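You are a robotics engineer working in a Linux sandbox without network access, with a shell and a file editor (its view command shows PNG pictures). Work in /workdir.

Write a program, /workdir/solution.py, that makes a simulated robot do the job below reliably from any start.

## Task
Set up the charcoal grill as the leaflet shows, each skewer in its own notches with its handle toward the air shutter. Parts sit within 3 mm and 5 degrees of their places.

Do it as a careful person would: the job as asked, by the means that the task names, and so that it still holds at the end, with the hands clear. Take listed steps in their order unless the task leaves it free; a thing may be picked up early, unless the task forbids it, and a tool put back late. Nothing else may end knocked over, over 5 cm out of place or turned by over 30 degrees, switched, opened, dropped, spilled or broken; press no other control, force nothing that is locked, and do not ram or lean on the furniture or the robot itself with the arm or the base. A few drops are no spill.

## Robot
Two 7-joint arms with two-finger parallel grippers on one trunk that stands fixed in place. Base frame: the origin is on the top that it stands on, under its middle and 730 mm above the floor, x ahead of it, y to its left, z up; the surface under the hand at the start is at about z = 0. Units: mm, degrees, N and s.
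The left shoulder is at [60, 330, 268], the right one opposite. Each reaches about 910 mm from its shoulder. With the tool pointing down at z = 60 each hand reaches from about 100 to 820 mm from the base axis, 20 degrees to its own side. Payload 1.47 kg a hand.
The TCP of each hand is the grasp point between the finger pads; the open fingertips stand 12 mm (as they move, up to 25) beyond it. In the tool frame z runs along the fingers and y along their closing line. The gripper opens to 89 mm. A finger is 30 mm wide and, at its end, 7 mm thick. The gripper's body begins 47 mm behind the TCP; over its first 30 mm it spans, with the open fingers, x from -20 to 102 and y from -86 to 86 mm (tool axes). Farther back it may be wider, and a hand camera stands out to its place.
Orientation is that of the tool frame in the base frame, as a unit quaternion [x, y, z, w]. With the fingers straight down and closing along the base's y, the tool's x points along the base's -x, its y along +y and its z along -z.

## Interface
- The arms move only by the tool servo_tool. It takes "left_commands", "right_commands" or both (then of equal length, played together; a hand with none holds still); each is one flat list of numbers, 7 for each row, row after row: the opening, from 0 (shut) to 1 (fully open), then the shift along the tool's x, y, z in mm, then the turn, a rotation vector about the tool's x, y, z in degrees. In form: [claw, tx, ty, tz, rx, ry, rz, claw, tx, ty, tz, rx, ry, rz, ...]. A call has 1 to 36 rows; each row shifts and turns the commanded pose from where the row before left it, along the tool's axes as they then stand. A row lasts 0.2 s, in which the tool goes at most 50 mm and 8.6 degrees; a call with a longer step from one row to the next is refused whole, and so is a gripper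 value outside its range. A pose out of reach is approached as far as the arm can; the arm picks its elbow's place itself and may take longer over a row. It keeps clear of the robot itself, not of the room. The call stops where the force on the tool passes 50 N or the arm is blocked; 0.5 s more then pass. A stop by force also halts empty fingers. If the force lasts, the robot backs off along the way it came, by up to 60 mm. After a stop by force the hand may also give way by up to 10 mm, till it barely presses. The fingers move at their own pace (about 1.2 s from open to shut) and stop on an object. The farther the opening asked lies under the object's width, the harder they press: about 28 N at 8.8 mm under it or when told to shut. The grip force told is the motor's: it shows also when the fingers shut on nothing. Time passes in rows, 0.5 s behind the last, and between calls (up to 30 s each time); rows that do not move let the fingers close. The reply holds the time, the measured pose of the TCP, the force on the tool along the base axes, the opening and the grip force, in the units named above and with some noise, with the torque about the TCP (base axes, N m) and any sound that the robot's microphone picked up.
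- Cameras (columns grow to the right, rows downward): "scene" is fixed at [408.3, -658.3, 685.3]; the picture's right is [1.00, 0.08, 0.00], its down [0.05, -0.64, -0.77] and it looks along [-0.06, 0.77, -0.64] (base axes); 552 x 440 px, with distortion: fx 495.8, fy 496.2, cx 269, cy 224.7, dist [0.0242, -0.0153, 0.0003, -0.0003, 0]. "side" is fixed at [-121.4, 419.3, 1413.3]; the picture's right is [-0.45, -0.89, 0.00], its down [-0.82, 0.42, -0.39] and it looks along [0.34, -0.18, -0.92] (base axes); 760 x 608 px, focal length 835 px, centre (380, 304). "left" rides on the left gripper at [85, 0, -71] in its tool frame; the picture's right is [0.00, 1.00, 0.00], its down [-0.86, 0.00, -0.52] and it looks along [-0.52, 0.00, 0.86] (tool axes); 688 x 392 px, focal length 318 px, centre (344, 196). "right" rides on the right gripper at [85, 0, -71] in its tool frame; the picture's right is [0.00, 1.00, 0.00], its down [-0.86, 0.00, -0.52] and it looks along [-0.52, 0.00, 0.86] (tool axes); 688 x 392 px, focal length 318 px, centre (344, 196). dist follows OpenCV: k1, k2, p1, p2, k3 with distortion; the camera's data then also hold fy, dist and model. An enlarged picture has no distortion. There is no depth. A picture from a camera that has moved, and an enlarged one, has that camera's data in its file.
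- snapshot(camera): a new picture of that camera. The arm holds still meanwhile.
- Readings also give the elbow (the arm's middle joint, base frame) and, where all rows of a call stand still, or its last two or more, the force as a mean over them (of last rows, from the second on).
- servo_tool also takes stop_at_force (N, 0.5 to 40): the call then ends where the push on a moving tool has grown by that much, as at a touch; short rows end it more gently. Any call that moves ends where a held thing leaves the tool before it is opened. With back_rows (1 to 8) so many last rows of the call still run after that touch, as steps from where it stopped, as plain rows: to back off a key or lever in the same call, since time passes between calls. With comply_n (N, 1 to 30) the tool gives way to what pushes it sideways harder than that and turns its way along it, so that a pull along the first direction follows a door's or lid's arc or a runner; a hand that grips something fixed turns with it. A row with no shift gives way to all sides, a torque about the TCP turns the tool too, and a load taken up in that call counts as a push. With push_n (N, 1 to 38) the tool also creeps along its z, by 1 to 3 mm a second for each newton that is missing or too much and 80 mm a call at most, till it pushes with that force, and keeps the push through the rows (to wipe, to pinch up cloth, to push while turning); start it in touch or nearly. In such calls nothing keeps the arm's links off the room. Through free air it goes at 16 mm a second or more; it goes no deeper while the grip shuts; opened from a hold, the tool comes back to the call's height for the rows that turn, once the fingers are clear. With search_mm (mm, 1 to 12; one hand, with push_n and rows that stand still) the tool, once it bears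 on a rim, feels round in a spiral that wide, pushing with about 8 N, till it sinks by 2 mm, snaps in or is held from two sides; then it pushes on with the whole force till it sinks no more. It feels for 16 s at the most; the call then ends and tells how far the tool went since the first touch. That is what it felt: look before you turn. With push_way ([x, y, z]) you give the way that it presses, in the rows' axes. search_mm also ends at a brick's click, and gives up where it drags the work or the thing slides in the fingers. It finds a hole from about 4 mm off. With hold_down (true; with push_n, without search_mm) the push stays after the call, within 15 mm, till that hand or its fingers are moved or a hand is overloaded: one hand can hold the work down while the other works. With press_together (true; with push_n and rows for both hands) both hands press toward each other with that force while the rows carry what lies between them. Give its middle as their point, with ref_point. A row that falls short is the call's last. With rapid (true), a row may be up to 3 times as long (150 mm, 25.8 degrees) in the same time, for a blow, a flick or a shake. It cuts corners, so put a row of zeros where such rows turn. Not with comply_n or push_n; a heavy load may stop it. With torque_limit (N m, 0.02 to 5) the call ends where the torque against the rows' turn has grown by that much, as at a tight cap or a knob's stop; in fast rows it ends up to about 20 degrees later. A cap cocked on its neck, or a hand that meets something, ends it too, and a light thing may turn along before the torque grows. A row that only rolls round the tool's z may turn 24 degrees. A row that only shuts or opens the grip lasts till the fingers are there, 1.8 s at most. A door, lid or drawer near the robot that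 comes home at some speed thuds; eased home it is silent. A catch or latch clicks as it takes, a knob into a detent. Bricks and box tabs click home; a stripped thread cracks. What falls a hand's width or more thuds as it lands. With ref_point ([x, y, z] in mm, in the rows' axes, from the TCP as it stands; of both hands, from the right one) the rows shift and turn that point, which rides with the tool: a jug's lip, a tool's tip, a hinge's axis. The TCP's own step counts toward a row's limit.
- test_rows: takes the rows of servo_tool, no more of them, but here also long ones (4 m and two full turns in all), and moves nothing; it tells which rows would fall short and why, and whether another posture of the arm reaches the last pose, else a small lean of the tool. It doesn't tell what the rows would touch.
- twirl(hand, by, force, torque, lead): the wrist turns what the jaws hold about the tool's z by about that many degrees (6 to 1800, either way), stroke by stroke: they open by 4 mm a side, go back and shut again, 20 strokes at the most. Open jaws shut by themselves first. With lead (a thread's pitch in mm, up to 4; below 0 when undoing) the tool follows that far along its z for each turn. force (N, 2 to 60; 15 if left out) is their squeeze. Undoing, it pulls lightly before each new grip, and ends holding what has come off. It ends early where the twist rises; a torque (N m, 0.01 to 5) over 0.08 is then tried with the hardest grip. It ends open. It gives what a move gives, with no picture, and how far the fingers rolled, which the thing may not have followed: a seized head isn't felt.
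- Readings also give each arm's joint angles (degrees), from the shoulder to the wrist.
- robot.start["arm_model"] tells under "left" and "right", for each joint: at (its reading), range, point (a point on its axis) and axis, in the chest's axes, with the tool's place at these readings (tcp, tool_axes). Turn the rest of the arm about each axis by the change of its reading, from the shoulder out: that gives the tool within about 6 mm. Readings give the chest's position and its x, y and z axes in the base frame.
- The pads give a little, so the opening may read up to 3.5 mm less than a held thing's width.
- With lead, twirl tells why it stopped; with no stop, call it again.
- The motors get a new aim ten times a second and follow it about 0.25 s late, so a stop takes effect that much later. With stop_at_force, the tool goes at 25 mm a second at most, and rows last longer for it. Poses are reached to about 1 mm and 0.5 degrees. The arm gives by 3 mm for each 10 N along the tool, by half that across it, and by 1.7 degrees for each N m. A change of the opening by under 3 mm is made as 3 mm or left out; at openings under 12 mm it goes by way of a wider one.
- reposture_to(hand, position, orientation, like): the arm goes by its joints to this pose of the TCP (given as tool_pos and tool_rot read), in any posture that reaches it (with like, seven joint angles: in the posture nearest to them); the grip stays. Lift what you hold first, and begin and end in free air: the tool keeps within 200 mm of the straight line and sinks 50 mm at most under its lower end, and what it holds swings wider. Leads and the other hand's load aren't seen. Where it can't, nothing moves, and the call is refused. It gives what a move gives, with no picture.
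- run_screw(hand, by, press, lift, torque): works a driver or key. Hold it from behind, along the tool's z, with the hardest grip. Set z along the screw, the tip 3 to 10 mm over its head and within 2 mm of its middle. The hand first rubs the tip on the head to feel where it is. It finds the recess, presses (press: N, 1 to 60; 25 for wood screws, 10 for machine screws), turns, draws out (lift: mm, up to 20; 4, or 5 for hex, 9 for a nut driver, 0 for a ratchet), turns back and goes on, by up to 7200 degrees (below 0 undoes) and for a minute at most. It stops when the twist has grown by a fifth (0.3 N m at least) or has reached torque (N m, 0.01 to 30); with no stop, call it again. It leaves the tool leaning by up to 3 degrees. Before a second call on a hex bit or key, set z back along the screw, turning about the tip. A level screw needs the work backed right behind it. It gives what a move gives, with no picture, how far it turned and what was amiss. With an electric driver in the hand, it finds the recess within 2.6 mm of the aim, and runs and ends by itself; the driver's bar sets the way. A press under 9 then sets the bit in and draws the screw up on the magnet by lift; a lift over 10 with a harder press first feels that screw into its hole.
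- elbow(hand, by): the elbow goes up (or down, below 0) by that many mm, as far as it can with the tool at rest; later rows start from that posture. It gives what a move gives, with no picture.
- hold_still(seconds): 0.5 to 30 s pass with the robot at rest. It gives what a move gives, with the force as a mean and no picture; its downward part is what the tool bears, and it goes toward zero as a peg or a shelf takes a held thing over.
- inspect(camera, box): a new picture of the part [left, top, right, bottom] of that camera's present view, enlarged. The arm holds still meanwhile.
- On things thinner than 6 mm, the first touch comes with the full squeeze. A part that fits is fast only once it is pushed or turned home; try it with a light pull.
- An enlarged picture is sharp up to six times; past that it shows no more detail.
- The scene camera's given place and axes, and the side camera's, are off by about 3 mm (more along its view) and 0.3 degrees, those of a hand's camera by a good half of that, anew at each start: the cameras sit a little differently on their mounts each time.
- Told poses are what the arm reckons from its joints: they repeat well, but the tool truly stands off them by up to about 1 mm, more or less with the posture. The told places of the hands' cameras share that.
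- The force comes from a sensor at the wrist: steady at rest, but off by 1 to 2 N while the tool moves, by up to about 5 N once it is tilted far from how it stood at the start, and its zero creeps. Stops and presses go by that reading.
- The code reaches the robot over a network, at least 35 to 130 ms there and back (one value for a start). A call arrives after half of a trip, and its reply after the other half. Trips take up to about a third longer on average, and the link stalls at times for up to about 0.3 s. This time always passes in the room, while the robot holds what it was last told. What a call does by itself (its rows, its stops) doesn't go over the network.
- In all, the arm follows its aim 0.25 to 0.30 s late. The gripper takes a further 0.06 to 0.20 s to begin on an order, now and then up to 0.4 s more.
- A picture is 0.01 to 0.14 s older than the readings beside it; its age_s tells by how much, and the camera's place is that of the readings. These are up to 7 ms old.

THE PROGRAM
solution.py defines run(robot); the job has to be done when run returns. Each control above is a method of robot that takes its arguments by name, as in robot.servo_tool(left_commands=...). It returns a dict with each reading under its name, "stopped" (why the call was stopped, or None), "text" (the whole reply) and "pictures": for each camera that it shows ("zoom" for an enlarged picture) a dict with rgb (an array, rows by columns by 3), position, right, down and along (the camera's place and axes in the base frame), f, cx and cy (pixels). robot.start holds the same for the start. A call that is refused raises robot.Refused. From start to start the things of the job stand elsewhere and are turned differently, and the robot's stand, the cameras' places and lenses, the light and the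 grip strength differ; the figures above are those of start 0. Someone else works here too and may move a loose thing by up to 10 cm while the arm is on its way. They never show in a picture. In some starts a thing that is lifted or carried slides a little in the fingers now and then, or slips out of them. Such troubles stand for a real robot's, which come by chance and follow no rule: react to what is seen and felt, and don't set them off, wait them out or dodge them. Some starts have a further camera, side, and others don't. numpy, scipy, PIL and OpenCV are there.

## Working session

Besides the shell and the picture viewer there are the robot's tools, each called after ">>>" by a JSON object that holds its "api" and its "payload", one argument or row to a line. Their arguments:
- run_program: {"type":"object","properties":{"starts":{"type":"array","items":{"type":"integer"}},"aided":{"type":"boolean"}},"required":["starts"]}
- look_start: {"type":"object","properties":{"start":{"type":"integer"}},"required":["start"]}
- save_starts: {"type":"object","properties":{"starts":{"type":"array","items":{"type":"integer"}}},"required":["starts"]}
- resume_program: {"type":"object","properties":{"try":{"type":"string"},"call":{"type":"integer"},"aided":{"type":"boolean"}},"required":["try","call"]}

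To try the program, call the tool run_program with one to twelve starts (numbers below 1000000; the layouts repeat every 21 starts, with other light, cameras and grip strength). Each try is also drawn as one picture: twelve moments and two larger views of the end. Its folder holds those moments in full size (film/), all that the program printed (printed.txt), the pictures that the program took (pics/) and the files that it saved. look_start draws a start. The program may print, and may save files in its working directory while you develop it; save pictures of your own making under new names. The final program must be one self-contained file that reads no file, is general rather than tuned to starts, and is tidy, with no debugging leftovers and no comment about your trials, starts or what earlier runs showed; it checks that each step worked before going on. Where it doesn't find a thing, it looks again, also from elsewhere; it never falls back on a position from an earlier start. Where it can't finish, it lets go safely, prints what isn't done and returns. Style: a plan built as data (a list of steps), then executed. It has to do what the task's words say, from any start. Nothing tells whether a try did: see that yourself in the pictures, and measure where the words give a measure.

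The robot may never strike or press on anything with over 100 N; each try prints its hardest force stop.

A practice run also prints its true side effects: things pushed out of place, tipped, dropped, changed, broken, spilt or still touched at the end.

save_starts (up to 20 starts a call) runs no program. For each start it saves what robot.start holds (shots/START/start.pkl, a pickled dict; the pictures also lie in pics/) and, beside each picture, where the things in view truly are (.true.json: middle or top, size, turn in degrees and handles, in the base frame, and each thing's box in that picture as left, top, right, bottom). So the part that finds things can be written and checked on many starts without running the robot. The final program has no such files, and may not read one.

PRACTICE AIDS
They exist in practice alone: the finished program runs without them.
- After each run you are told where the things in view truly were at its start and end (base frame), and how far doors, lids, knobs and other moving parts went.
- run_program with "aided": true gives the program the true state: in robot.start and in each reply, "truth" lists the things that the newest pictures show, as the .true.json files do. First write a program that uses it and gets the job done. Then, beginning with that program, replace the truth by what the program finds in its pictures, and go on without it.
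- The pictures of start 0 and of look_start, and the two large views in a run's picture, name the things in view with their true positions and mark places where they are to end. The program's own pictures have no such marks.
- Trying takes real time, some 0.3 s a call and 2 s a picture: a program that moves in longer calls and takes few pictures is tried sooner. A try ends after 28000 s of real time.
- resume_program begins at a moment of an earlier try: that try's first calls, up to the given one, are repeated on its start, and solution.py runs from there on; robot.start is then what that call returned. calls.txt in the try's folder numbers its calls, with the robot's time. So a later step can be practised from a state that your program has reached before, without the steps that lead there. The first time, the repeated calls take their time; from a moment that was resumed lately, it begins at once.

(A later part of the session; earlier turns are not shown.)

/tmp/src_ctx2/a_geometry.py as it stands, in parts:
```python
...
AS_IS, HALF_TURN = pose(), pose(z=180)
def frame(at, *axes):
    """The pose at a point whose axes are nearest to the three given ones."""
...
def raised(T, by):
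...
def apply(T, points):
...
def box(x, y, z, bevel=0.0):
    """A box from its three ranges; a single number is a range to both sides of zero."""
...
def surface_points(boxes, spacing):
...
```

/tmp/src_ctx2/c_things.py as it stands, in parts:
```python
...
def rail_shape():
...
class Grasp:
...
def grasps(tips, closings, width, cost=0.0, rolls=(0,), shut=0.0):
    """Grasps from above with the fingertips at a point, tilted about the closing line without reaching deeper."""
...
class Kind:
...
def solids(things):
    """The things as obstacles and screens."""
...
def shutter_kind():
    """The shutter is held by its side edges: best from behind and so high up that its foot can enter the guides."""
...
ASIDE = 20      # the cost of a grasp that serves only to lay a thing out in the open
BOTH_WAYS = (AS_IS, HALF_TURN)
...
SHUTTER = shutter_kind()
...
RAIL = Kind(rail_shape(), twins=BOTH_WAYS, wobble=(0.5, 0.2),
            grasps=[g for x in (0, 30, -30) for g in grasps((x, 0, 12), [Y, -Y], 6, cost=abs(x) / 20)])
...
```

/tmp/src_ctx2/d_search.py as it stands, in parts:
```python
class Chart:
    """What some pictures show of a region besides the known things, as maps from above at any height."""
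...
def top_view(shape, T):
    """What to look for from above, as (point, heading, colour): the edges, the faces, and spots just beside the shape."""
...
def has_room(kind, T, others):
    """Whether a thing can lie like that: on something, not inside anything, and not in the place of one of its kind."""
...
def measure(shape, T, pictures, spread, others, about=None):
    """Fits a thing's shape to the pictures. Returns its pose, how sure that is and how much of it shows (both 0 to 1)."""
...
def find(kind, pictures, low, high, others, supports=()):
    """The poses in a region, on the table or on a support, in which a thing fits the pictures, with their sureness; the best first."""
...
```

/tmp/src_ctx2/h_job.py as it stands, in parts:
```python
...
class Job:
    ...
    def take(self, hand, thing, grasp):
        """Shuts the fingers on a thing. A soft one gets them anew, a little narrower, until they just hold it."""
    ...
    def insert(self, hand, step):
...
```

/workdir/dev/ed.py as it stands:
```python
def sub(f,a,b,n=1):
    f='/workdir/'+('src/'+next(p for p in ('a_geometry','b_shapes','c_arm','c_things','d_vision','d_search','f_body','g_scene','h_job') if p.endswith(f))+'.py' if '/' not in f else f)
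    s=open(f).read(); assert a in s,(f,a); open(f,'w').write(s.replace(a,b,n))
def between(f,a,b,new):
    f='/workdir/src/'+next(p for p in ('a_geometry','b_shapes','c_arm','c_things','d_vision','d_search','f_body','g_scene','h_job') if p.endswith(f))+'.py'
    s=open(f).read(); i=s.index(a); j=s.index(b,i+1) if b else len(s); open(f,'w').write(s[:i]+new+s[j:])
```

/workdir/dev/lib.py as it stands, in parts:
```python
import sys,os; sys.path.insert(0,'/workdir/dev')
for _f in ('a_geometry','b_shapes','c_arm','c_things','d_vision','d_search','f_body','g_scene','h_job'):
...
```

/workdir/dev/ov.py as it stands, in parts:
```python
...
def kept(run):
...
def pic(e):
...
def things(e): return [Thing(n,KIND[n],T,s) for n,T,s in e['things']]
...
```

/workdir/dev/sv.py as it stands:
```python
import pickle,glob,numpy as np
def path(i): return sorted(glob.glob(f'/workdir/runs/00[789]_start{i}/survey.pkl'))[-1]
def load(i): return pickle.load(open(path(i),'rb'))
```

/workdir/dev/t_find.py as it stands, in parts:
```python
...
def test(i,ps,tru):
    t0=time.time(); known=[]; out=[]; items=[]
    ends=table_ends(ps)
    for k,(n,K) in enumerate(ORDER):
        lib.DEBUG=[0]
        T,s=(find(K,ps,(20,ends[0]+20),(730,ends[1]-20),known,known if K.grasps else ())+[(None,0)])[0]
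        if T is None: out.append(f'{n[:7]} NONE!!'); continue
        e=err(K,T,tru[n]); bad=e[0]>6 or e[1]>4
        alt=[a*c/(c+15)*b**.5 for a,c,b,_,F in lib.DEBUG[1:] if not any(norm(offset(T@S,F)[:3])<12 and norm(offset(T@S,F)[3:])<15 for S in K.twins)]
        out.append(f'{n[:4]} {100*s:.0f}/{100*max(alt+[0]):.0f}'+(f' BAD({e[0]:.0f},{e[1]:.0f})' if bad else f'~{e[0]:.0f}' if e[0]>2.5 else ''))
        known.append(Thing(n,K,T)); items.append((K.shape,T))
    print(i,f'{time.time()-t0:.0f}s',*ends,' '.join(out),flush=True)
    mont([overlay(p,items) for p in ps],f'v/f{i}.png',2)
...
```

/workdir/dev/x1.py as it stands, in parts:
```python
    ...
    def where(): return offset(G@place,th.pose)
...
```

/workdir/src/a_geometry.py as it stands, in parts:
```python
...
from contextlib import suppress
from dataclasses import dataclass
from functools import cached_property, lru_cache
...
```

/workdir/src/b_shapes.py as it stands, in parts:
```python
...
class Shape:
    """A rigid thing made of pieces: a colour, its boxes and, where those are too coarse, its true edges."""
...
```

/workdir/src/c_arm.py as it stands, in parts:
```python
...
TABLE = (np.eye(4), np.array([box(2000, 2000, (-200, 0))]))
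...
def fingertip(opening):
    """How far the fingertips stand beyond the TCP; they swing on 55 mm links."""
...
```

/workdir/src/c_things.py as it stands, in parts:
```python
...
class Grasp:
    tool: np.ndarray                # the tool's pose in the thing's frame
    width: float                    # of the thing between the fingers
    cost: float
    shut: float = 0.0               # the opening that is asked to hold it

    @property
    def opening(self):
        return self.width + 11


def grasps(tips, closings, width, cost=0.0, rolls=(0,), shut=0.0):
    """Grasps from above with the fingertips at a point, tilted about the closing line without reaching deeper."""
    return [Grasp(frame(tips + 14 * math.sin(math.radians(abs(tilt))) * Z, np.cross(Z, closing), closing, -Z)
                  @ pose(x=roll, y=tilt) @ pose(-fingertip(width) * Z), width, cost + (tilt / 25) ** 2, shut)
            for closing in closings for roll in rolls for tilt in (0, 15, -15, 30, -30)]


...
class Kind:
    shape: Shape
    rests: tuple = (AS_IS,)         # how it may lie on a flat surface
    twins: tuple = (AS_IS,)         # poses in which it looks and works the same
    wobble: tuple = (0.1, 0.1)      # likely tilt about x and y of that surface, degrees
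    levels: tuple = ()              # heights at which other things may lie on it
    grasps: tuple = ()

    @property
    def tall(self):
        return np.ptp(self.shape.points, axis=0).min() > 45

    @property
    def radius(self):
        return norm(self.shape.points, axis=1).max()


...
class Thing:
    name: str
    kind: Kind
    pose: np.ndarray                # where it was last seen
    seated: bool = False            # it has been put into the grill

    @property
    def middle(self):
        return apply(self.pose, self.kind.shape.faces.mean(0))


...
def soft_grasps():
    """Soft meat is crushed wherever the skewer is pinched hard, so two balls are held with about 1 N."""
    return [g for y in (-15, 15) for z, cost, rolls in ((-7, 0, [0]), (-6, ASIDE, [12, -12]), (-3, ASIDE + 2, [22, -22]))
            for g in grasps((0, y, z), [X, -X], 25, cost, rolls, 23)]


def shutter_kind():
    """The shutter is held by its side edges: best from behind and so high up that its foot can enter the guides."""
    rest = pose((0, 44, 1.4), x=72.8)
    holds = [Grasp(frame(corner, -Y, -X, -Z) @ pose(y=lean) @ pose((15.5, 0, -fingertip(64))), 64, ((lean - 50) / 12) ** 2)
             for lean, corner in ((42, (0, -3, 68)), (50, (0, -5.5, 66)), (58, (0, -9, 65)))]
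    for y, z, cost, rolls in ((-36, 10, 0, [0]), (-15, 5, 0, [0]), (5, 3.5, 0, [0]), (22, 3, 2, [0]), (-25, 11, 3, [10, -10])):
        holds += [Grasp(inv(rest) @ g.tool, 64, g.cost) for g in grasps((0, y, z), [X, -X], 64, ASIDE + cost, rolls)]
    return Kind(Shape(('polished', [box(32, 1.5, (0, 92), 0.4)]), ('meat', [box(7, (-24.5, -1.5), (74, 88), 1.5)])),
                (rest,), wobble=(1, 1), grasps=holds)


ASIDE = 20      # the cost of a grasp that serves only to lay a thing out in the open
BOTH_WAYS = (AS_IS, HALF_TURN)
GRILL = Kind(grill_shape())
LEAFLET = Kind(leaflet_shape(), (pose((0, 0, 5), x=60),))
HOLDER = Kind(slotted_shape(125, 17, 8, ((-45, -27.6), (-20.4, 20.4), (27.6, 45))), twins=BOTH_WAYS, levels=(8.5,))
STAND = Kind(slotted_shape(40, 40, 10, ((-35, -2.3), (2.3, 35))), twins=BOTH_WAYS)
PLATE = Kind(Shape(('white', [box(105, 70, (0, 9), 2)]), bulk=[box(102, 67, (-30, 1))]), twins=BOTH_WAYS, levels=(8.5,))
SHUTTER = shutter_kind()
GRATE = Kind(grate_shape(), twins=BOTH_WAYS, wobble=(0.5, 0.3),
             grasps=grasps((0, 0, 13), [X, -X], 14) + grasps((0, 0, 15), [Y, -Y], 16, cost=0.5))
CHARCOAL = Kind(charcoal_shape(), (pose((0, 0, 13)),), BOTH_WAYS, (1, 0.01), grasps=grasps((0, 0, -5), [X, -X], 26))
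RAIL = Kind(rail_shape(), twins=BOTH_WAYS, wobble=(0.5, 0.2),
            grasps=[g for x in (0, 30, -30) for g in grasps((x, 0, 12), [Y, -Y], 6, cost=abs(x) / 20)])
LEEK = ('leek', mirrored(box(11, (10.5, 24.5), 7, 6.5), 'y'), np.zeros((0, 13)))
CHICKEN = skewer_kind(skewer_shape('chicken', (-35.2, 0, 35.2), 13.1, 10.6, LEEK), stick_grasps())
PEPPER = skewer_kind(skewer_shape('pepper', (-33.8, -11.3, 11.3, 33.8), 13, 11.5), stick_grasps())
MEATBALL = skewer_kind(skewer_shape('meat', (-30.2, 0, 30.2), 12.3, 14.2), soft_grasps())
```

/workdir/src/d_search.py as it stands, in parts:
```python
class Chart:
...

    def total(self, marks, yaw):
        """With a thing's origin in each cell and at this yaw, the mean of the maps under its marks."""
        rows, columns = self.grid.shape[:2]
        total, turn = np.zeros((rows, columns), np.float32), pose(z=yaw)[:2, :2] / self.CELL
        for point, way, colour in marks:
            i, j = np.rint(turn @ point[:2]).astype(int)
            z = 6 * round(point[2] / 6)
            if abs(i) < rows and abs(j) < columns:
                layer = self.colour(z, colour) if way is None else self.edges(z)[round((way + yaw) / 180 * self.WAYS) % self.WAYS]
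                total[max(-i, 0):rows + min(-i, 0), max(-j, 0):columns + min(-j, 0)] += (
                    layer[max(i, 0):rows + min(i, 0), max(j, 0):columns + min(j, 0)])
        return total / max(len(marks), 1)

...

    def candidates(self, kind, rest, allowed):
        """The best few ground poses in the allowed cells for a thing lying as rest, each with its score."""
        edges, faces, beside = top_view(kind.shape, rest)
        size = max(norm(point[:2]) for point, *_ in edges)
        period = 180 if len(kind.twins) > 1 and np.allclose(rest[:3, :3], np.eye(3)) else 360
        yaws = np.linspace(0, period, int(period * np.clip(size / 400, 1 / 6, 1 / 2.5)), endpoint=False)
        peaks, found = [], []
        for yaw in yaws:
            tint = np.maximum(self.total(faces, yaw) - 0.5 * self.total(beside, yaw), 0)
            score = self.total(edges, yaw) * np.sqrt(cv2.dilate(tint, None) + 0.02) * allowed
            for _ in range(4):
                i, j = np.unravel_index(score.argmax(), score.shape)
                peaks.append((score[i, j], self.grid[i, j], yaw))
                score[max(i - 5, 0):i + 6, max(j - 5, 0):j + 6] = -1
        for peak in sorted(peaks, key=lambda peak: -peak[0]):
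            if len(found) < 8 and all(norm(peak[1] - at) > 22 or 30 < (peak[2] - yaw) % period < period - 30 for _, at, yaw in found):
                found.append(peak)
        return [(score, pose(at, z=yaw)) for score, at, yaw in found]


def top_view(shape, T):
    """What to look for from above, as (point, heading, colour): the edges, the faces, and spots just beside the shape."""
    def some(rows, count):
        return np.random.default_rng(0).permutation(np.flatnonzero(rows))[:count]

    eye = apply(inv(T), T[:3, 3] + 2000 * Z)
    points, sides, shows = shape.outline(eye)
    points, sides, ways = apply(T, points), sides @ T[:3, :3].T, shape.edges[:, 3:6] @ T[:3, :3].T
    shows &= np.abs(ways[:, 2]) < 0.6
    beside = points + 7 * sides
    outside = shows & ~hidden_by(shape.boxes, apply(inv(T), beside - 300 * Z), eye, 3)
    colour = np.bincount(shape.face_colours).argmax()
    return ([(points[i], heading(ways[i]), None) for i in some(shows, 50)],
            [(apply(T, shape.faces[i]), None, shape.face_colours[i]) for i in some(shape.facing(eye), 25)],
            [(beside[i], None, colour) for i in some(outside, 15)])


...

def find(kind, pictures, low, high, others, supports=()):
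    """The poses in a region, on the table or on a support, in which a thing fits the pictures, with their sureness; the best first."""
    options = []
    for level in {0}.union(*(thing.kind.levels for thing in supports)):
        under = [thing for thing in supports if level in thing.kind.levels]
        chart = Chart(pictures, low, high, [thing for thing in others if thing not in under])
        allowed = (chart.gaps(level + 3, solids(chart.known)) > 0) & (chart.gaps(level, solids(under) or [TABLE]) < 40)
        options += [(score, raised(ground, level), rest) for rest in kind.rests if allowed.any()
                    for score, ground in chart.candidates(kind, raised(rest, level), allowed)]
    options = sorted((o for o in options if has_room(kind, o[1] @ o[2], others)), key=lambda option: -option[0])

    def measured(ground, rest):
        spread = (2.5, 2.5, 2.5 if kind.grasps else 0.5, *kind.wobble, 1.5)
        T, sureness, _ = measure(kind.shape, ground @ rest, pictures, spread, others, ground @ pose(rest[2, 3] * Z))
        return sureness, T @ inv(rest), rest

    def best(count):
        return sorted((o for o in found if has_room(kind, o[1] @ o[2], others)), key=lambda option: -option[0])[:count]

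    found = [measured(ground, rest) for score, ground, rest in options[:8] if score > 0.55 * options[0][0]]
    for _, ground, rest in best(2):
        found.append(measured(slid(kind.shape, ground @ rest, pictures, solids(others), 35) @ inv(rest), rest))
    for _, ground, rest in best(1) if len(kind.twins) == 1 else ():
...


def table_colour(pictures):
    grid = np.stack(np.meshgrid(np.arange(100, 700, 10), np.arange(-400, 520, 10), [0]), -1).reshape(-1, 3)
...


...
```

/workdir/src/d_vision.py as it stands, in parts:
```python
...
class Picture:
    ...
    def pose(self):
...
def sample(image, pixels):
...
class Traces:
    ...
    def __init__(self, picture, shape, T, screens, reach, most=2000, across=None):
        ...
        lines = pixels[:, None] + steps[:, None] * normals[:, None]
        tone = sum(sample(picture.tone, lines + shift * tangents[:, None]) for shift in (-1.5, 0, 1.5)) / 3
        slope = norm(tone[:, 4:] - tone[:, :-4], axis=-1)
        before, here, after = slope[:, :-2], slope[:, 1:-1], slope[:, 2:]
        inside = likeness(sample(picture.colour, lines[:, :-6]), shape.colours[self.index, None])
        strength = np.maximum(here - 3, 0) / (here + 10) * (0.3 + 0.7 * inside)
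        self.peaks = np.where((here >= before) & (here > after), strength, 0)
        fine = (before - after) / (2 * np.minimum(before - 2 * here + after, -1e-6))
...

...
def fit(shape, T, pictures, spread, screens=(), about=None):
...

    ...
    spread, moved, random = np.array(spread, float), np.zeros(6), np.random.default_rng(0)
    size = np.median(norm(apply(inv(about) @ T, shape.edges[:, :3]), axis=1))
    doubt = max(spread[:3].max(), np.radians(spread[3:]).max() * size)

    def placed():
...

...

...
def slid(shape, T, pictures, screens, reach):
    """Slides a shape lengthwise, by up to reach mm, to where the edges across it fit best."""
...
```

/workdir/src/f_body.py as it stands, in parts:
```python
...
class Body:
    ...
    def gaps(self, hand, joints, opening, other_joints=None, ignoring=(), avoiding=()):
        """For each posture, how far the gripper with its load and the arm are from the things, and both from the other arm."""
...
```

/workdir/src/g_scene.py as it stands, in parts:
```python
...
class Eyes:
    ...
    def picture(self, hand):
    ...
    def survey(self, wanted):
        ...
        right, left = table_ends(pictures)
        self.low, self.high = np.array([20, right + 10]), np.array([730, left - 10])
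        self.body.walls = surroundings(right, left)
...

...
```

View /workdir/v/a.png

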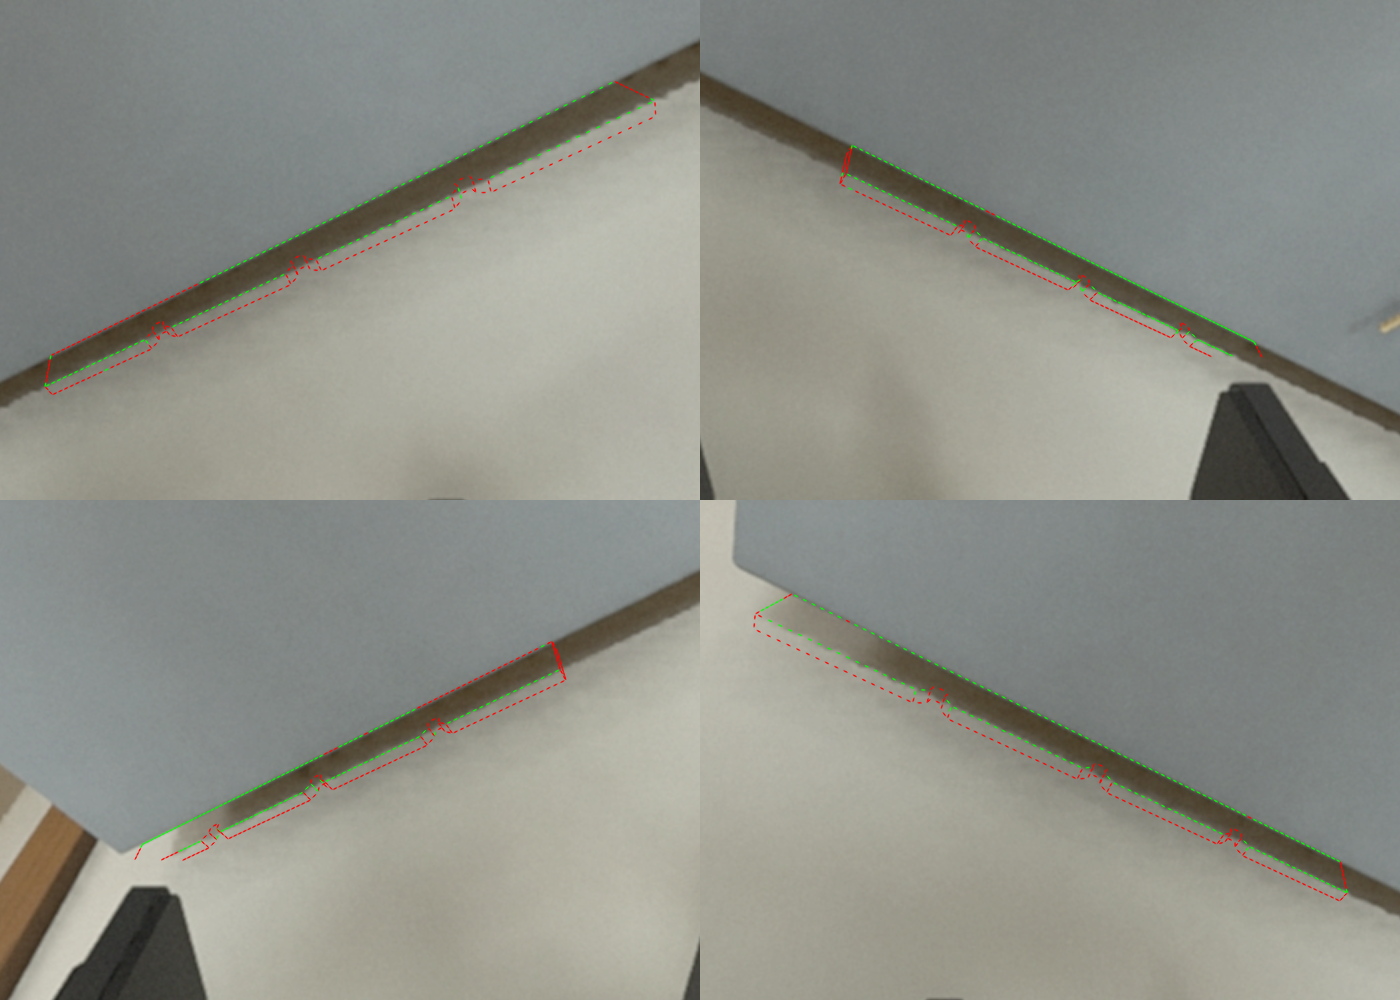

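```bash
cd /workdir; cat > /tmp/e2.py <<'E'
import sys; sys.path.insert(0,'/workdir/dev')
from ed import *
sub('vision',"""        tone = sum(sample(picture.tone, lines + shift * tangents[:, None]) for shift in (-1.5, 0, 1.5)) / 3
        slope = norm(tone[:, 4:] - tone[:, :-4], axis=-1)
""","""        back, middle, ahead = (sample(picture.tone, lines + shift * tangents[:, None]) for shift in (-1.5, 0, 1.5))
        tone, drift = (back + middle + ahead) / 3, (ahead - back) / 3
        slope, slant = norm(tone[:, 4:] - tone[:, :-4], axis=-1), norm(drift[:, 4:] + drift[:, 2:-2] + drift[:, :-4], axis=-1)
""")
sub('vision',"""        strength = np.maximum(here - 3, 0) / (here + 10) * (0.3 + 0.7 * inside)
""","""        square = np.sqrt(np.maximum(here ** 2 - 0.8 * slant[:, 1:-1] ** 2, 0))      # an edge that runs another way does not count
        strength = np.maximum(square - 3, 0) / (here + 10) * (0.3 + 0.7 * inside)
""")
E
python3 /tmp/e2.py; cat > /tmp/t3.py <<'E'
import sys; sys.path.insert(0,'/workdir/dev')
from ov import *
import lib
K=kept('030_start9'); lib.DEBUG=[0]
for c in (546,601,611,622,632,704,711,717,728,820,833,906,929):
    i=max(k for k,e in enumerate(K) if e['call']<=c); E=K[i-1:i+1]; P=[pic(e) for e in E]; th=things(E[-1]); r=th[10]; oth=[t for t in th if t is not r]
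    lo,hi=np.maximum(r.pose[:2,3]-170,(20,-500)),np.minimum(r.pose[:2,3]+170,(730,800))
    o=find(RAIL,P,lo,hi,oth,oth); print(c,r.pose[:3,3],[(T[:3,3].round(),round(s,2)) for T,s in o[:2]])
E
dev/py /tmp/t3.py; dev/py -c "
import pickle,numpy as np
K=pickle.load(open('dev/known.pkl','rb'))
P=np.array([T[:3,3] for i in K for n,T in K[i] if n not in ('leaflet',)]); print(P.min(0),P.max(0), np.sort(P[:,0])[-8:], np.sort(P[:,0])[:8])"
```

```text
546 [ 718.83 -369.33    3.4 ] [(array([ 719., -411.,    2.]), 0.05), (array([ 719., -389.,    0.]), 0.04)]
601 [ 719.55 -369.29    3.48] [(array([ 720., -429.,    2.]), 0.09), (array([ 721., -400.,    1.]), 0.08)]
611 [115.2  540.82   2.98] [(array([114., 541.,   0.]), 0.14), (array([114., 541.,   0.]), 0.14)]
622 [ 307.37 -166.23    4.27] [(array([ 313., -169.,    2.]), 0.04), (array([ 312., -166.,    2.]), 0.04)]
632 [114.53 606.49   1.95] [(array([115., 540.,   1.]), 0.11), (array([115., 540.,   1.]), 0.11)]
704 [ 720.84 -292.95    1.81] [(array([ 720., -330.,    2.]), 0.11), (array([ 720., -328.,    2.]), 0.1)]
711 [ 720.35 -369.3     3.61] [(array([ 721., -340.,    1.]), 0.1), (array([ 721., -340.,    1.]), 0.1)]
717 [ 312.15 -189.79   17.88] [(array([ 320., -197.,    6.]), 0.07), (array([ 321., -201.,    5.]), 0.06)]
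728 [115.53 541.26   2.22] [(array([114., 540.,   0.]), 0.15), (array([114., 541.,   0.]), 0.15)]
820 [719.46   2.09   1.54] [(array([720.,  -3.,   3.]), 0.05), (array([721.,  63.,   1.]), 0.04)]
833 [ 719.8  -294.59    2.03] [(array([ 720., -362.,    2.]), 0.1), (array([ 720., -364.,    3.]), 0.09)]
906 [115.14 540.64   2.4 ] [(array([114., 540.,   0.]), 0.16), (array([114., 540.,   0.]), 0.16)]
929 [ 300.24 -137.61    6.52] [(array([ 295., -135.,    6.]), 0.07), (array([ 295., -133.,    6.]), 0.07)]
[  82.30780136 -595.86861606   -0.77113796] [653.58628893 644.83578224  26.01062   ] [623.98012633 626.07879421 629.54498202 642.43885144 643.18780454
 645.49310497 649.03874797 653.58628893] [ 82.30780136 100.96708818 105.57733442 112.21766878 114.27734259
 117.27654453 121.5766336  132.12610773]
```

```bash
cd /workdir; sed -i 's/np.array(\[730, left - 10\])/np.array([705, left - 10])/' src/g_scene.py; sed -i 's/(730,ends/(705,ends/' dev/t_find.py; (dev/py dev/t_find.py 0 1 2 3 4 5 6 7 8 9 10 > /tmp/f1.txt &  dev/py dev/t_find.py 11 12 13 14 15 16 17 18 19 20 > /tmp/f2.txt; wait); cat /tmp/f1.txt /tmp/f2.txt
```

```text
0 44s -512.0 788.0 clay 33/24 leaf 40/9 rail 22/9 shut 35/12 skew 40/11 iron 33/19 pepp 25/16~3 chic 20/14~6 meat 36/21 notc 27/25 notc 25/15 char 36/35 char 35/17 air  31/13
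1 40s -408.0 884.0 clay 26/21 leaf 38/8 rail 21/12~3 shut 36/14 skew 27/13 iron 34/24 pepp 23/15~5 chic 22/13~3 meat 19/13 notc 24/24 notc 24/19 char 32/27 char 27/8 air  22/11~6
2 39s -412.0 888.0 clay 33/25 leaf 37/8 rail 31/13 shut 36/11 skew 40/14 iron 31/25~5 pepp 37/21 chic 25/15 meat 35/21 notc 27/18 notc 18/13 char 32/31 char 31/17 air  24/12
3 38s -412.0 888.0 clay 35/25 leaf 45/9 rail 29/11 shut 37/12 skew 57/14 iron 35/26 pepp 28/18 chic 38/23 meat 40/21 notc 29/27 notc 27/20 char 39/37 char 37/8 air  45/11
4 40s -412.0 888.0 clay 28/20 leaf 33/8 rail 22/9 shut 36/12 skew 49/18 iron 38/25 pepp 35/23~3 chic 34/20 meat 28/16 notc 24/19~3 notc 19/12~3 char 40/36 char 36/13 air  26/14~3
5 42s -412.0 888.0 clay 31/24 leaf 39/7 rail 40/16 shut 37/12 skew 39/13 iron 31/23~5 pepp 26/15 chic 25/15 meat 26/16~3 notc 23/23 notc 23/20 char 41/33 char 33/17 air  21/11
6 40s -412.0 888.0 clay 31/23 leaf 36/6 rail 36/15 shut 34/11 skew 46/13 iron 32/29 pepp 27/21 chic 29/17~3 meat 30/17 notc 29/22~5 notc 19/22 BAD(39,0) char 37/26~3 char 26/9 air  34/13
7 37s -460.0 836.0 clay 28/21 leaf 34/8 rail 22/10 shut 40/14 skew 34/11 iron 30/16 pepp 27/18~5 chic 28/16~3 meat 38/21~3 notc 28/26~3 notc 26/24 char 37/31~3 char 31/12 air  28/17
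8 42s -460.0 840.0 clay 29/21 leaf 38/9 rail 20/9 shut 37/10 skew 39/13 iron 29/18~3 pepp 31/19 chic 30/17 meat 27/15 notc 26/23 notc 23/11 char 38/30 char 30/8 air  31/15
9 40s -512.0 788.0 clay 22/18 leaf 23/6 rail 24/13 shut 33/13 skew 29/9 iron 29/19 pepp 34/18 chic 23/12 meat 19/11 notc 30/26 notc 11/7 char 36/30 char 30/9 air  36/8
10 39s -412.0 888.0 clay 30/21 leaf 37/10 rail 31/11 shut 33/11 skew 47/13 iron 29/21 pepp 28/18~4 chic 35/21~3 meat 30/19 notc 26/21~3 notc 21/18 char 47/35 char 35/11 air  26/11
11 43s -412.0 888.0 clay 26/25 leaf 40/6 rail 34/13 shut 35/12 skew 43/12 iron 30/19~4 pepp 35/20 chic 31/17~3 meat 30/16 notc 19/15 notc 12/12 char 36/33 char 33/16 air  42/14
12 42s -512.0 788.0 clay 21/18 leaf 23/6 rail 24/12 shut 35/10 skew 24/8 iron 28/18~4 pepp 30/19~3 chic 19/12~3 meat 20/13 notc 20/18 notc 18/15~3 char 40/37~3 char 37/14~3 air  32/15~3
13 39s -412.0 884.0 clay 32/25 leaf 36/8 rail 20/9 shut 37/14 skew 33/10 iron 33/24 pepp 32/19 chic 26/15 meat 29/25 notc 30/23~3 notc 23/13 char 44/28 char 29/8 air  23/10
14 38s -412.0 888.0 clay 35/26 leaf 33/7 rail 23/9~3 shut 38/14 skew 52/12 iron 36/26 pepp 38/22 chic 30/20 meat 30/17 notc 24/24 notc 24/13 char 48/37 char 37/21 air  30/11
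15 39s -512.0 788.0 clay 24/18 leaf 33/8 rail 30/14 shut 35/12 skew 39/0 iron 31/22 pepp 32/20 chic 22/13 meat 29/18 notc 30/25~3 notc 22/15 char 48/33 char 33/10 air  36/11
16 40s -812.0 488.0 clay 30/24 leaf 32/8 rail 31/13 shut 27/11 skew 23/13 iron 30/15 pepp 18/13 chic 14/10 meat 18/12 notc 19/15 notc 15/9 char 32/23 char 23/7~3 air  28/13
17 39s -512.0 788.0 clay 32/22 leaf 39/8 rail 33/13 shut 36/11 skew 40/10 iron 36/24 pepp 39/22 chic 30/20 meat 29/18 notc 24/23~5 notc 27/23 char 36/29 char 29/7 air  28/12
18 38s -408.0 888.0 clay 25/21 leaf 43/9 rail 31/13 shut 34/10 skew 30/10 iron 33/19 pepp 29/18~5 chic 36/20~3 meat 27/16 notc 31/24 notc 24/18~5 char 36/28~3 char 30/8 air  36/13~3
19 40s -412.0 884.0 clay 26/19 leaf 42/9 rail 34/14 shut 36/11 skew 35/13 iron 31/19 pepp 35/22 chic 24/16~4 meat 28/17~3 notc 32/25 notc 22/22 BAD(15,0) char 47/32 char 32/8 air  26/13
20 41s -508.0 784.0 clay 28/27 leaf 42/8 rail 23/12 shut 36/14 skew 38/9 iron 32/21 pepp 23/16 BAD(5,5) chic 23/16~5 meat 34/20~3 notc 33/29~3 notc 29/23~4 char 40/37~3 char 37/13~3 air  34/14~3
```

```bash
cd /workdir; cat > /tmp/e3.py <<'E'
import sys; sys.path.insert(0,'/workdir/dev')
from ed import *
# ---- things
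sub('things',"""    shut: float = 0.0               # the opening that is asked to hold it
""","""    shut: float = 0.0               # the opening that is asked to hold it
    successors: tuple = ()          # the grasps by which the other hand has to take it over
""")
sub('things',"def grasps(tips, closings, width, cost=0.0, rolls=(0,), shut=0.0):","def grasps(tips, closings, width, cost=0.0, rolls=(0,), tilts=(0, 15, -15, 30, -30), **more):")
sub('things',"cost + (tilt / 25) ** 2, shut)","cost + (tilt / 25) ** 2, **more)")
sub('things',"for tilt in (0, 15, -15, 30, -30)]","for tilt in tilts]\n\n\ndef when_lying(rest, holds):\n    \"\"\"Grasps that were laid out over a thing lying as rest, in the thing's own frame.\"\"\"\n    return [replace(grasp, tool=inv(rest) @ grasp.tool) for grasp in holds]")
sub('geometry',"import dataclass","import dataclass, replace")
sub('things',"cost, rolls, 23)]","cost, rolls, shut=23)]")
sub('things',"""    grasps: tuple = ()

    @property
    def tall""","""    grasps: tuple = ()
    spills: tuple = ()              # how else it may lie after a fall

    @property
    def sides(self):
        return self.rests[:1] + self.spills

    @property
    def tall""")
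sub('things',"""    seated: bool = False            # it has been put into the grill
""","""    seated: bool = False            # it has been put into the grill
    fallen: bool = False            # it may lie on any side, and on anything
""")
between('things',"def shutter_kind","ASIDE = 20",'''def shutter_kind():
    """The shutter is held from behind by its side edges, so high up that its foot can enter the guides, or from the front by its knob."""
    knob_down, knob_up = pose((0, 44, 1.4), x=72.8), pose((0, -46, 1.5), x=-90)

    def leaning(corner, lean, width, best, turn=AS_IS):
        tool = frame(corner, -Y, -X, -Z) @ pose(y=lean) @ pose((math.copysign(15.5, lean), 0, -fingertip(width))) @ turn
        return Grasp(tool, width, ((lean - best) / 12) ** 2)

    holds = [leaning(corner, lean, 64, 50) for lean, corner in ((42, (0, -3, 68)), (50, (0, -5.5, 66)), (58, (0, -9, 65)))]
    holds += [leaning((0, -5, 68 + lean / 4), -lean, 14, -50, turn) for lean in (30, 40, 50, 60, 70) for turn in BOTH_WAYS]
    for y, z, cost, rolls in ((-36, 10, 0, [0]), (-15, 5, 0, [0]), (5, 3.5, 0, [0]), (22, 3, 2, [0]), (-25, 11, 3, [10, -10])):
        holds += when_lying(knob_down, grasps((0, y, z), [X, -X], 64, ASIDE + cost, rolls))
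    holds += when_lying(knob_up, grasps((0, 35, 9), [X, -X, Y, -Y], 14, ASIDE))
    return Kind(Shape(('polished', [box(32, 1.5, (0, 92), 0.4)]), ('meat', [box(7, (-24.5, -1.5), (74, 88), 1.5)])),
                (knob_down,), wobble=(1, 1), grasps=holds, spills=(knob_up,))


def rail_kind():
    """A rail is held by its faces. One that lies flat is taken by its edges and passed to the other hand."""
    flat = pose((0, -12, 3), x=-90)
    holds = [g for x in (0, 30, -30) for g in grasps((x, 0, 12), [Y, -Y], 6, abs(x) / 20)]
    for z, cost in ((1.3, 0), (2.5, 6), (3.7, 12)):
        for way in (1, -1):
            successors = tuple(grasps((-45 * way, 0, 10), [way * Y], 6, tilts=(0, -15)))
            holds += when_lying(flat, grasps((42 * way, 0, z), [-way * Y], 24, cost, tilts=(0,), successors=successors))
        for x in (0, 30, -30, 85, -85):
            holds += when_lying(flat, grasps((x, 0, z), [Y, -Y], 24, ASIDE + cost + abs(x) / 10, tilts=(0,)))
    return Kind(rail_shape(), twins=BOTH_WAYS, wobble=(0.5, 0.2), grasps=holds, spills=(flat,))


''')
between('things',"RAIL = Kind(","LEEK =","RAIL = rail_kind()\n")
# ---- vision
sub('vision',"""    size = np.median(norm(apply(inv(about) @ T, shape.edges[:, :3]), axis=1))
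    doubt = max(spread[:3].max(), np.radians(spread[3:]).max() * size)
""","""    levers = np.median(norm(np.cross(apply(inv(about) @ T, shape.edges[:, :3])[:, None], np.eye(3)), axis=-1), 0)
    doubt = max(*spread[:3], *np.radians(spread[3:]) * levers)
""")
# ---- search
sub('search',"""                layer = self.colour(z, colour) if way is None else self.edges(z)[round((way + yaw) / 180 * self.WAYS) % self.WAYS]
""","""                layer = self.colour(z, colour) if way is None else self.edges(z)[self.way(way + yaw)]
""")
sub('search',"""    def total(self, marks, yaw):""",'''    def way(self, heading):
        return round(heading / 180 * self.WAYS) % self.WAYS

    def total(self, marks, yaw):''')
between('search',"    def candidates(self","def top_view",'''    def scores(self, marks, yaw):
        """With a thing's origin in each cell and at this yaw, how well its edges and colours show."""
        edges, faces, beside = (self.total(some, yaw) for some in marks)
        return edges * np.sqrt(cv2.dilate(np.maximum(faces - 0.5 * beside, 0), None) + 0.02)

    def ground(self, i, j, yaw):
        return pose(self.grid[i, j], z=yaw)

    def candidates(self, kind, rest, allowed=True):
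        """The best few ground poses in the allowed cells for a thing lying as rest, each with its score."""
        marks = top_view(kind.shape, rest)
        size = max(norm(point[:2]) for point, *_ in marks[0])
        period = 180 if len(kind.twins) > 1 and np.allclose(rest[:3, :3], np.eye(3)) else 360
        peaks, found = [], []
        for yaw in np.linspace(0, period, int(period * np.clip(size / 400, 1 / 6, 1 / 2.5)), endpoint=False):
            score = self.scores(marks, yaw) * allowed
            for _ in range(4):
                i, j = np.unravel_index(score.argmax(), score.shape)
                peaks.append((score[i, j], self.ground(i, j, yaw), yaw))
                score[max(i - 5, 0):i + 6, max(j - 5, 0):j + 6] = -1
        for score, T, yaw in sorted(peaks, key=lambda peak: -peak[0]):
            if len(found) < 8 and all(norm((T - U)[:3, 3]) > 22 or 30 < (yaw - turn) % period < period - 30 for _, U, turn in found):
                found.append((score, T, yaw))
        return [(score, T) for score, T, _ in found if score > 0]


class Heap(Chart):
    """A chart for a thing that has fallen onto the known things, and lies as it would settle on them."""

    def __init__(self, pictures, low, high, known, kind):
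        super().__init__(pictures, low, high, known)
        self.margin = int(kind.radius / self.CELL) + 2
        heights = np.zeros(np.add(self.grid.shape[:2], 2 * self.margin), np.int16)
        for thing in known:
            points = apply(thing.pose, surface_points(thing.kind.shape.boxes, self.CELL))
            cells = np.rint((points[:, :2] - self.low) / self.CELL).astype(int) + self.margin
            inside = (cells >= 0).all(1) & (cells < heights.shape).all(1)
            np.maximum.at(heights, tuple(cells[inside].T), points[inside, 2].astype(np.int16))
        self.heights = heights
        self.under = self.cells = self.planes = None    # the thing's underside; where it is off the table, and its slopes and height there

    @lru_cache(None)
    def stack(self, way, colour):
        return np.array([self.colour(z, colour) if way is None else self.edges(z)[way] for z in range(0, 180, 6)])

    def total(self, marks, yaw):
        total, turn = np.zeros(self.grid.shape[:2], np.float32), pose(z=yaw)[:2, :2] / self.CELL
        found, planes = np.zeros(len(self.cells[0]), np.float32), self.planes[self.cells]
        for point, way, colour in marks:
            stack = self.stack(None if way is None else self.way(way + yaw), colour)
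            levels = np.rint((planes @ [*point[:2], 1] + point[2]) / 6).astype(int)
            cells = np.add(self.cells, np.rint(turn @ point[:2]).astype(int)[:, None])
            found += stack.take(np.ravel_multi_index((levels, *cells), stack.shape, 'clip'))
        total[self.cells] = found / max(len(marks), 1)
        return total

    def scores(self, marks, yaw):
        rows, columns = self.grid.shape[:2]
        corners = np.rint(self.under[:, :2] @ pose(z=-yaw)[:2, :2] / self.CELL).astype(int) + self.margin
        below = np.array([self.heights[i:i + rows, j:j + columns] for i, j in corners])
        self.cells = np.nonzero((below.max(0) > 5) & (below.max(0) < 150))
        below = below[(slice(None), *self.cells)]
        slopes = np.array(list(itertools.product(*[np.arange(-int(reach / 15), int(reach / 15) + 1) * 8 / reach
                                                   for reach in np.abs(self.under[:, :2]).max(0)])))
        lifts = np.array([(below - (self.under @ [*slope, 1]).astype(np.int16)[:, None]).max(0) for slope in slopes])
        best = (lifts + 10 * norm(slopes, axis=1)[:, None]).argmin(0)
        self.planes = np.zeros((rows, columns, 3))
        self.planes[self.cells] = np.c_[slopes[best], lifts[best, np.arange(len(best))]]
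        return super().scores(marks, yaw)

    def ground(self, i, j, yaw):
        along, across, lift = self.planes[i, j]
        return pose(self.grid[i, j] + lift * Z, math.degrees(math.atan(across)), -math.degrees(math.atan(along)), yaw)

    def candidates(self, kind, rest, allowed=True):
        points = apply(rest, surface_points(kind.shape.boxes, 3))
        points = points[np.argsort(points[:, 2])]
        spacing = math.sqrt(np.ptp(points[:, :2], axis=0).prod() / 70)
        self.under = points[np.unique(points[:, :2] // spacing, axis=0, return_index=True)[1]]
        return super().candidates(kind, rest, allowed)


''')
between('search',"def find(","def table_colour",'''def wobble(kind, rest, fallen):
    """How far a thing that lies about as rest may be tilted about x and y, degrees. A round one is never taken to roll."""
    loose = np.degrees(3 / np.abs(apply(rest, kind.shape.points)[:, 1::-1]).max(0))
    return np.where(fallen & (np.array(kind.wobble) > 0.05), np.maximum(loose, kind.wobble), kind.wobble)


def find(kind, pictures, low, high, others, supports=(), fallen=False):
    """The poses in a region in which a thing fits the pictures, with their sureness; the best first.

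    It lies on the table or on a support; if it has fallen, on any side and on anything."""
    flat, perched = [], []
    for level in {0}.union(*(thing.kind.levels for thing in supports)):
        under = [thing for thing in supports if level in thing.kind.levels]
        chart = Chart(pictures, low, high, [thing for thing in others if thing not in under])
        allowed = (chart.gaps(level + 3, solids(chart.known)) > 0) & (chart.gaps(level, solids(under) or [TABLE]) < 40)
        flat += [(score, raised(ground, level), rest) for rest in kind.rests + kind.spills * fallen if allowed.any()
                 for score, ground in chart.candidates(kind, raised(rest, level), allowed)]
    if fallen:
        heap = Heap(pictures, low, high, others, kind)
        perched = [(score, ground, rest) for rest in kind.sides for score, ground in heap.candidates(kind, rest)]

    def measured(ground, rest):
        spread = (2.5, 2.5, 2.5 if kind.grasps else 0.5, *wobble(kind, rest, fallen), 1.5)
        T, sureness, _ = measure(kind.shape, ground @ rest, pictures, spread, others, ground @ pose(rest[2, 3] * Z))
        return sureness, T @ inv(rest), rest

    def best(options, count):
        return sorted((o for o in options if has_room(kind, o[1] @ o[2], others)), key=lambda option: -option[0])[:count]

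    options = best(flat, 8) + sorted(perched, key=lambda option: -option[0])[:8]
    found = [measured(ground, rest) for score, ground, rest in options if score > 0.55 * max(option[0] for option in options)]
    for _, ground, rest in best(found, 2 + 2 * fallen):
        found.append(measured(slid(kind.shape, ground @ rest, pictures, solids(others), 35) @ inv(rest), rest))
    for _, ground, rest in best(found, 1) if len(kind.twins) == 1 else ():
        found.append(measured(ground @ HALF_TURN, rest))
    return [(ground @ rest, sureness) for sureness, ground, rest in best(found, len(found))]


''')
E
python3 /tmp/e3.py; cat > /tmp/t4.py <<'E'
import sys; sys.path.insert(0,'/workdir/dev')
from ov import *
import lib
K=kept('030_start11'); lib.DEBUG=[0]; ims=[]
for c in (92,135,272):
    i=max(k for k,e in enumerate(K) if e['call']<=c); E=K[i-1:i+1]; P=[pic(e) for e in E]; th=things(E[-1]); r=th[13]; oth=[t for t in th if t is not r]
    lo,hi=np.maximum(r.pose[:2,3]-200,(20,-500)),np.minimum(r.pose[:2,3]+200,(730,800)); t0=time.time()
    o=find(SHUTTER,P,lo,hi,oth,oth,True); print(c,r.pose[:3,3],[(T[:3,3].round(),T[2,:3],round(s,2)) for T,s in o[:4]],time.time()-t0)
for k in (10,5,6,11):
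    r=th[k]; oth=[t for t in th if t is not r]; lo,hi=np.array([300,-150])-r.kind.radius,np.array([600,150])+r.kind.radius; t0=time.time()
    o=find(r.kind,P,lo,hi,oth,oth,True); print(r.name,r.pose[:3,3],[(T[:3,3].round(),T[2,:3],round(s,2)) for T,s in o[:2]],time.time()-t0)
for g in RAIL.grasps:
    if g.successors and g.cost==0:
        print(g.tool[:3,3],g.tool[:3,0],g.tool[:3,2],[(s.tool[:3,3],s.tool[:3,0],s.tool[:3,2]) for s in g.successors])
E
dev/py /tmp/t4.py
```

```text
92 [502.97 153.39 186.32] [(array([488., 124.,   1.]), array([-0.03, -1.  ,  0.  ]), 0.29), (array([488., 124.,   1.]), array([-0.03, -1.  ,  0.01]), 0.28), (array([512.,  35.,   2.]), array([ 0.03, -1.  , -0.  ]), 0.22), (array([512.,  35.,   2.]), array([ 0.04, -1.  , -0.01]), 0.22)] 4.47808575630188
135 [602.     9.89   1.4 ] [(array([603.,   8.,   2.]), array([ 0.01, -1.  , -0.  ]), 0.36), (array([603.,   8.,   2.]), array([ 0.01, -1.  ,  0.  ]), 0.36), (array([557.,  87.,   2.]), array([-0.01, -1.  ,  0.  ]), 0.29), (array([557.,  87.,   2.]), array([-0.01, -1.  ,  0.  ]), 0.29)] 2.7319250106811523
272 [602.25   8.07  -0.01] [(array([603.,   8.,   2.]), array([ 0.  , -1.  , -0.01]), 0.33), (array([603.,   8.,   2.]), array([-0., -1., -0.]), 0.33), (array([557.,  88.,   2.]), array([-0.01, -1.  ,  0.  ]), 0.26), (array([557.,  88.,   2.]), array([-0., -1.,  0.]), 0.26)] 2.6441245079040527
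rail [250.66 568.1    2.75] [(array([347.,  -9.,   7.]), array([0.06, 0.51, 0.86]), 0.1), (array([352., -16.,   7.]), array([0.05, 0.36, 0.93]), 0.09)] 8.483909130096436
grate [120.42 567.5   -3.  ] [(array([340., -25.,   7.]), array([ 0.02, -0.1 ,  0.99]), 0.03), (array([340., -25.,   8.]), array([ 0.01, -0.05,  1.  ]), 0.03)] 8.106609344482422
pepper skewer [ 239.57 -186.05   13.68] [(array([351., -30.,  16.]), array([0.  , 0.01, 1.  ]), 0.02), (array([353., -29.,  20.]), array([0.  , 0.02, 1.  ]), 0.02)] 5.161591053009033
charcoal stick [ 482.78 -152.61   17.42] [(array([ 484., -155.,   14.]), array([-0.  , -0.01,  1.  ]), 0.32), (array([ 484., -155.,   13.]), array([-0.  , -0.01,  1.  ]), 0.32)] 1.4238340854644775
[ 42.   -23.21  12.  ] [1. 0. 0.] [ 0.  1. -0.] [(array([-45.  ,   0.  ,  34.68]), array([-1.,  0.,  0.]), array([ 0.,  0., -1.])), (array([-51.39,   0.  ,  37.47]), array([-0.97,  0.  , -0.26]), array([ 0.26,  0.  , -0.97]))]
[-42.   -23.21  12.  ] [-1.  0.  0.] [ 0.  1. -0.] [(array([45.  ,  0.  , 34.68]), array([1., 0., 0.]), array([ 0.,  0., -1.])), (array([51.39,  0.  , 37.47]), array([ 0.97,  0.  , -0.26]), array([-0.26,  0.  , -0.97]))]
```

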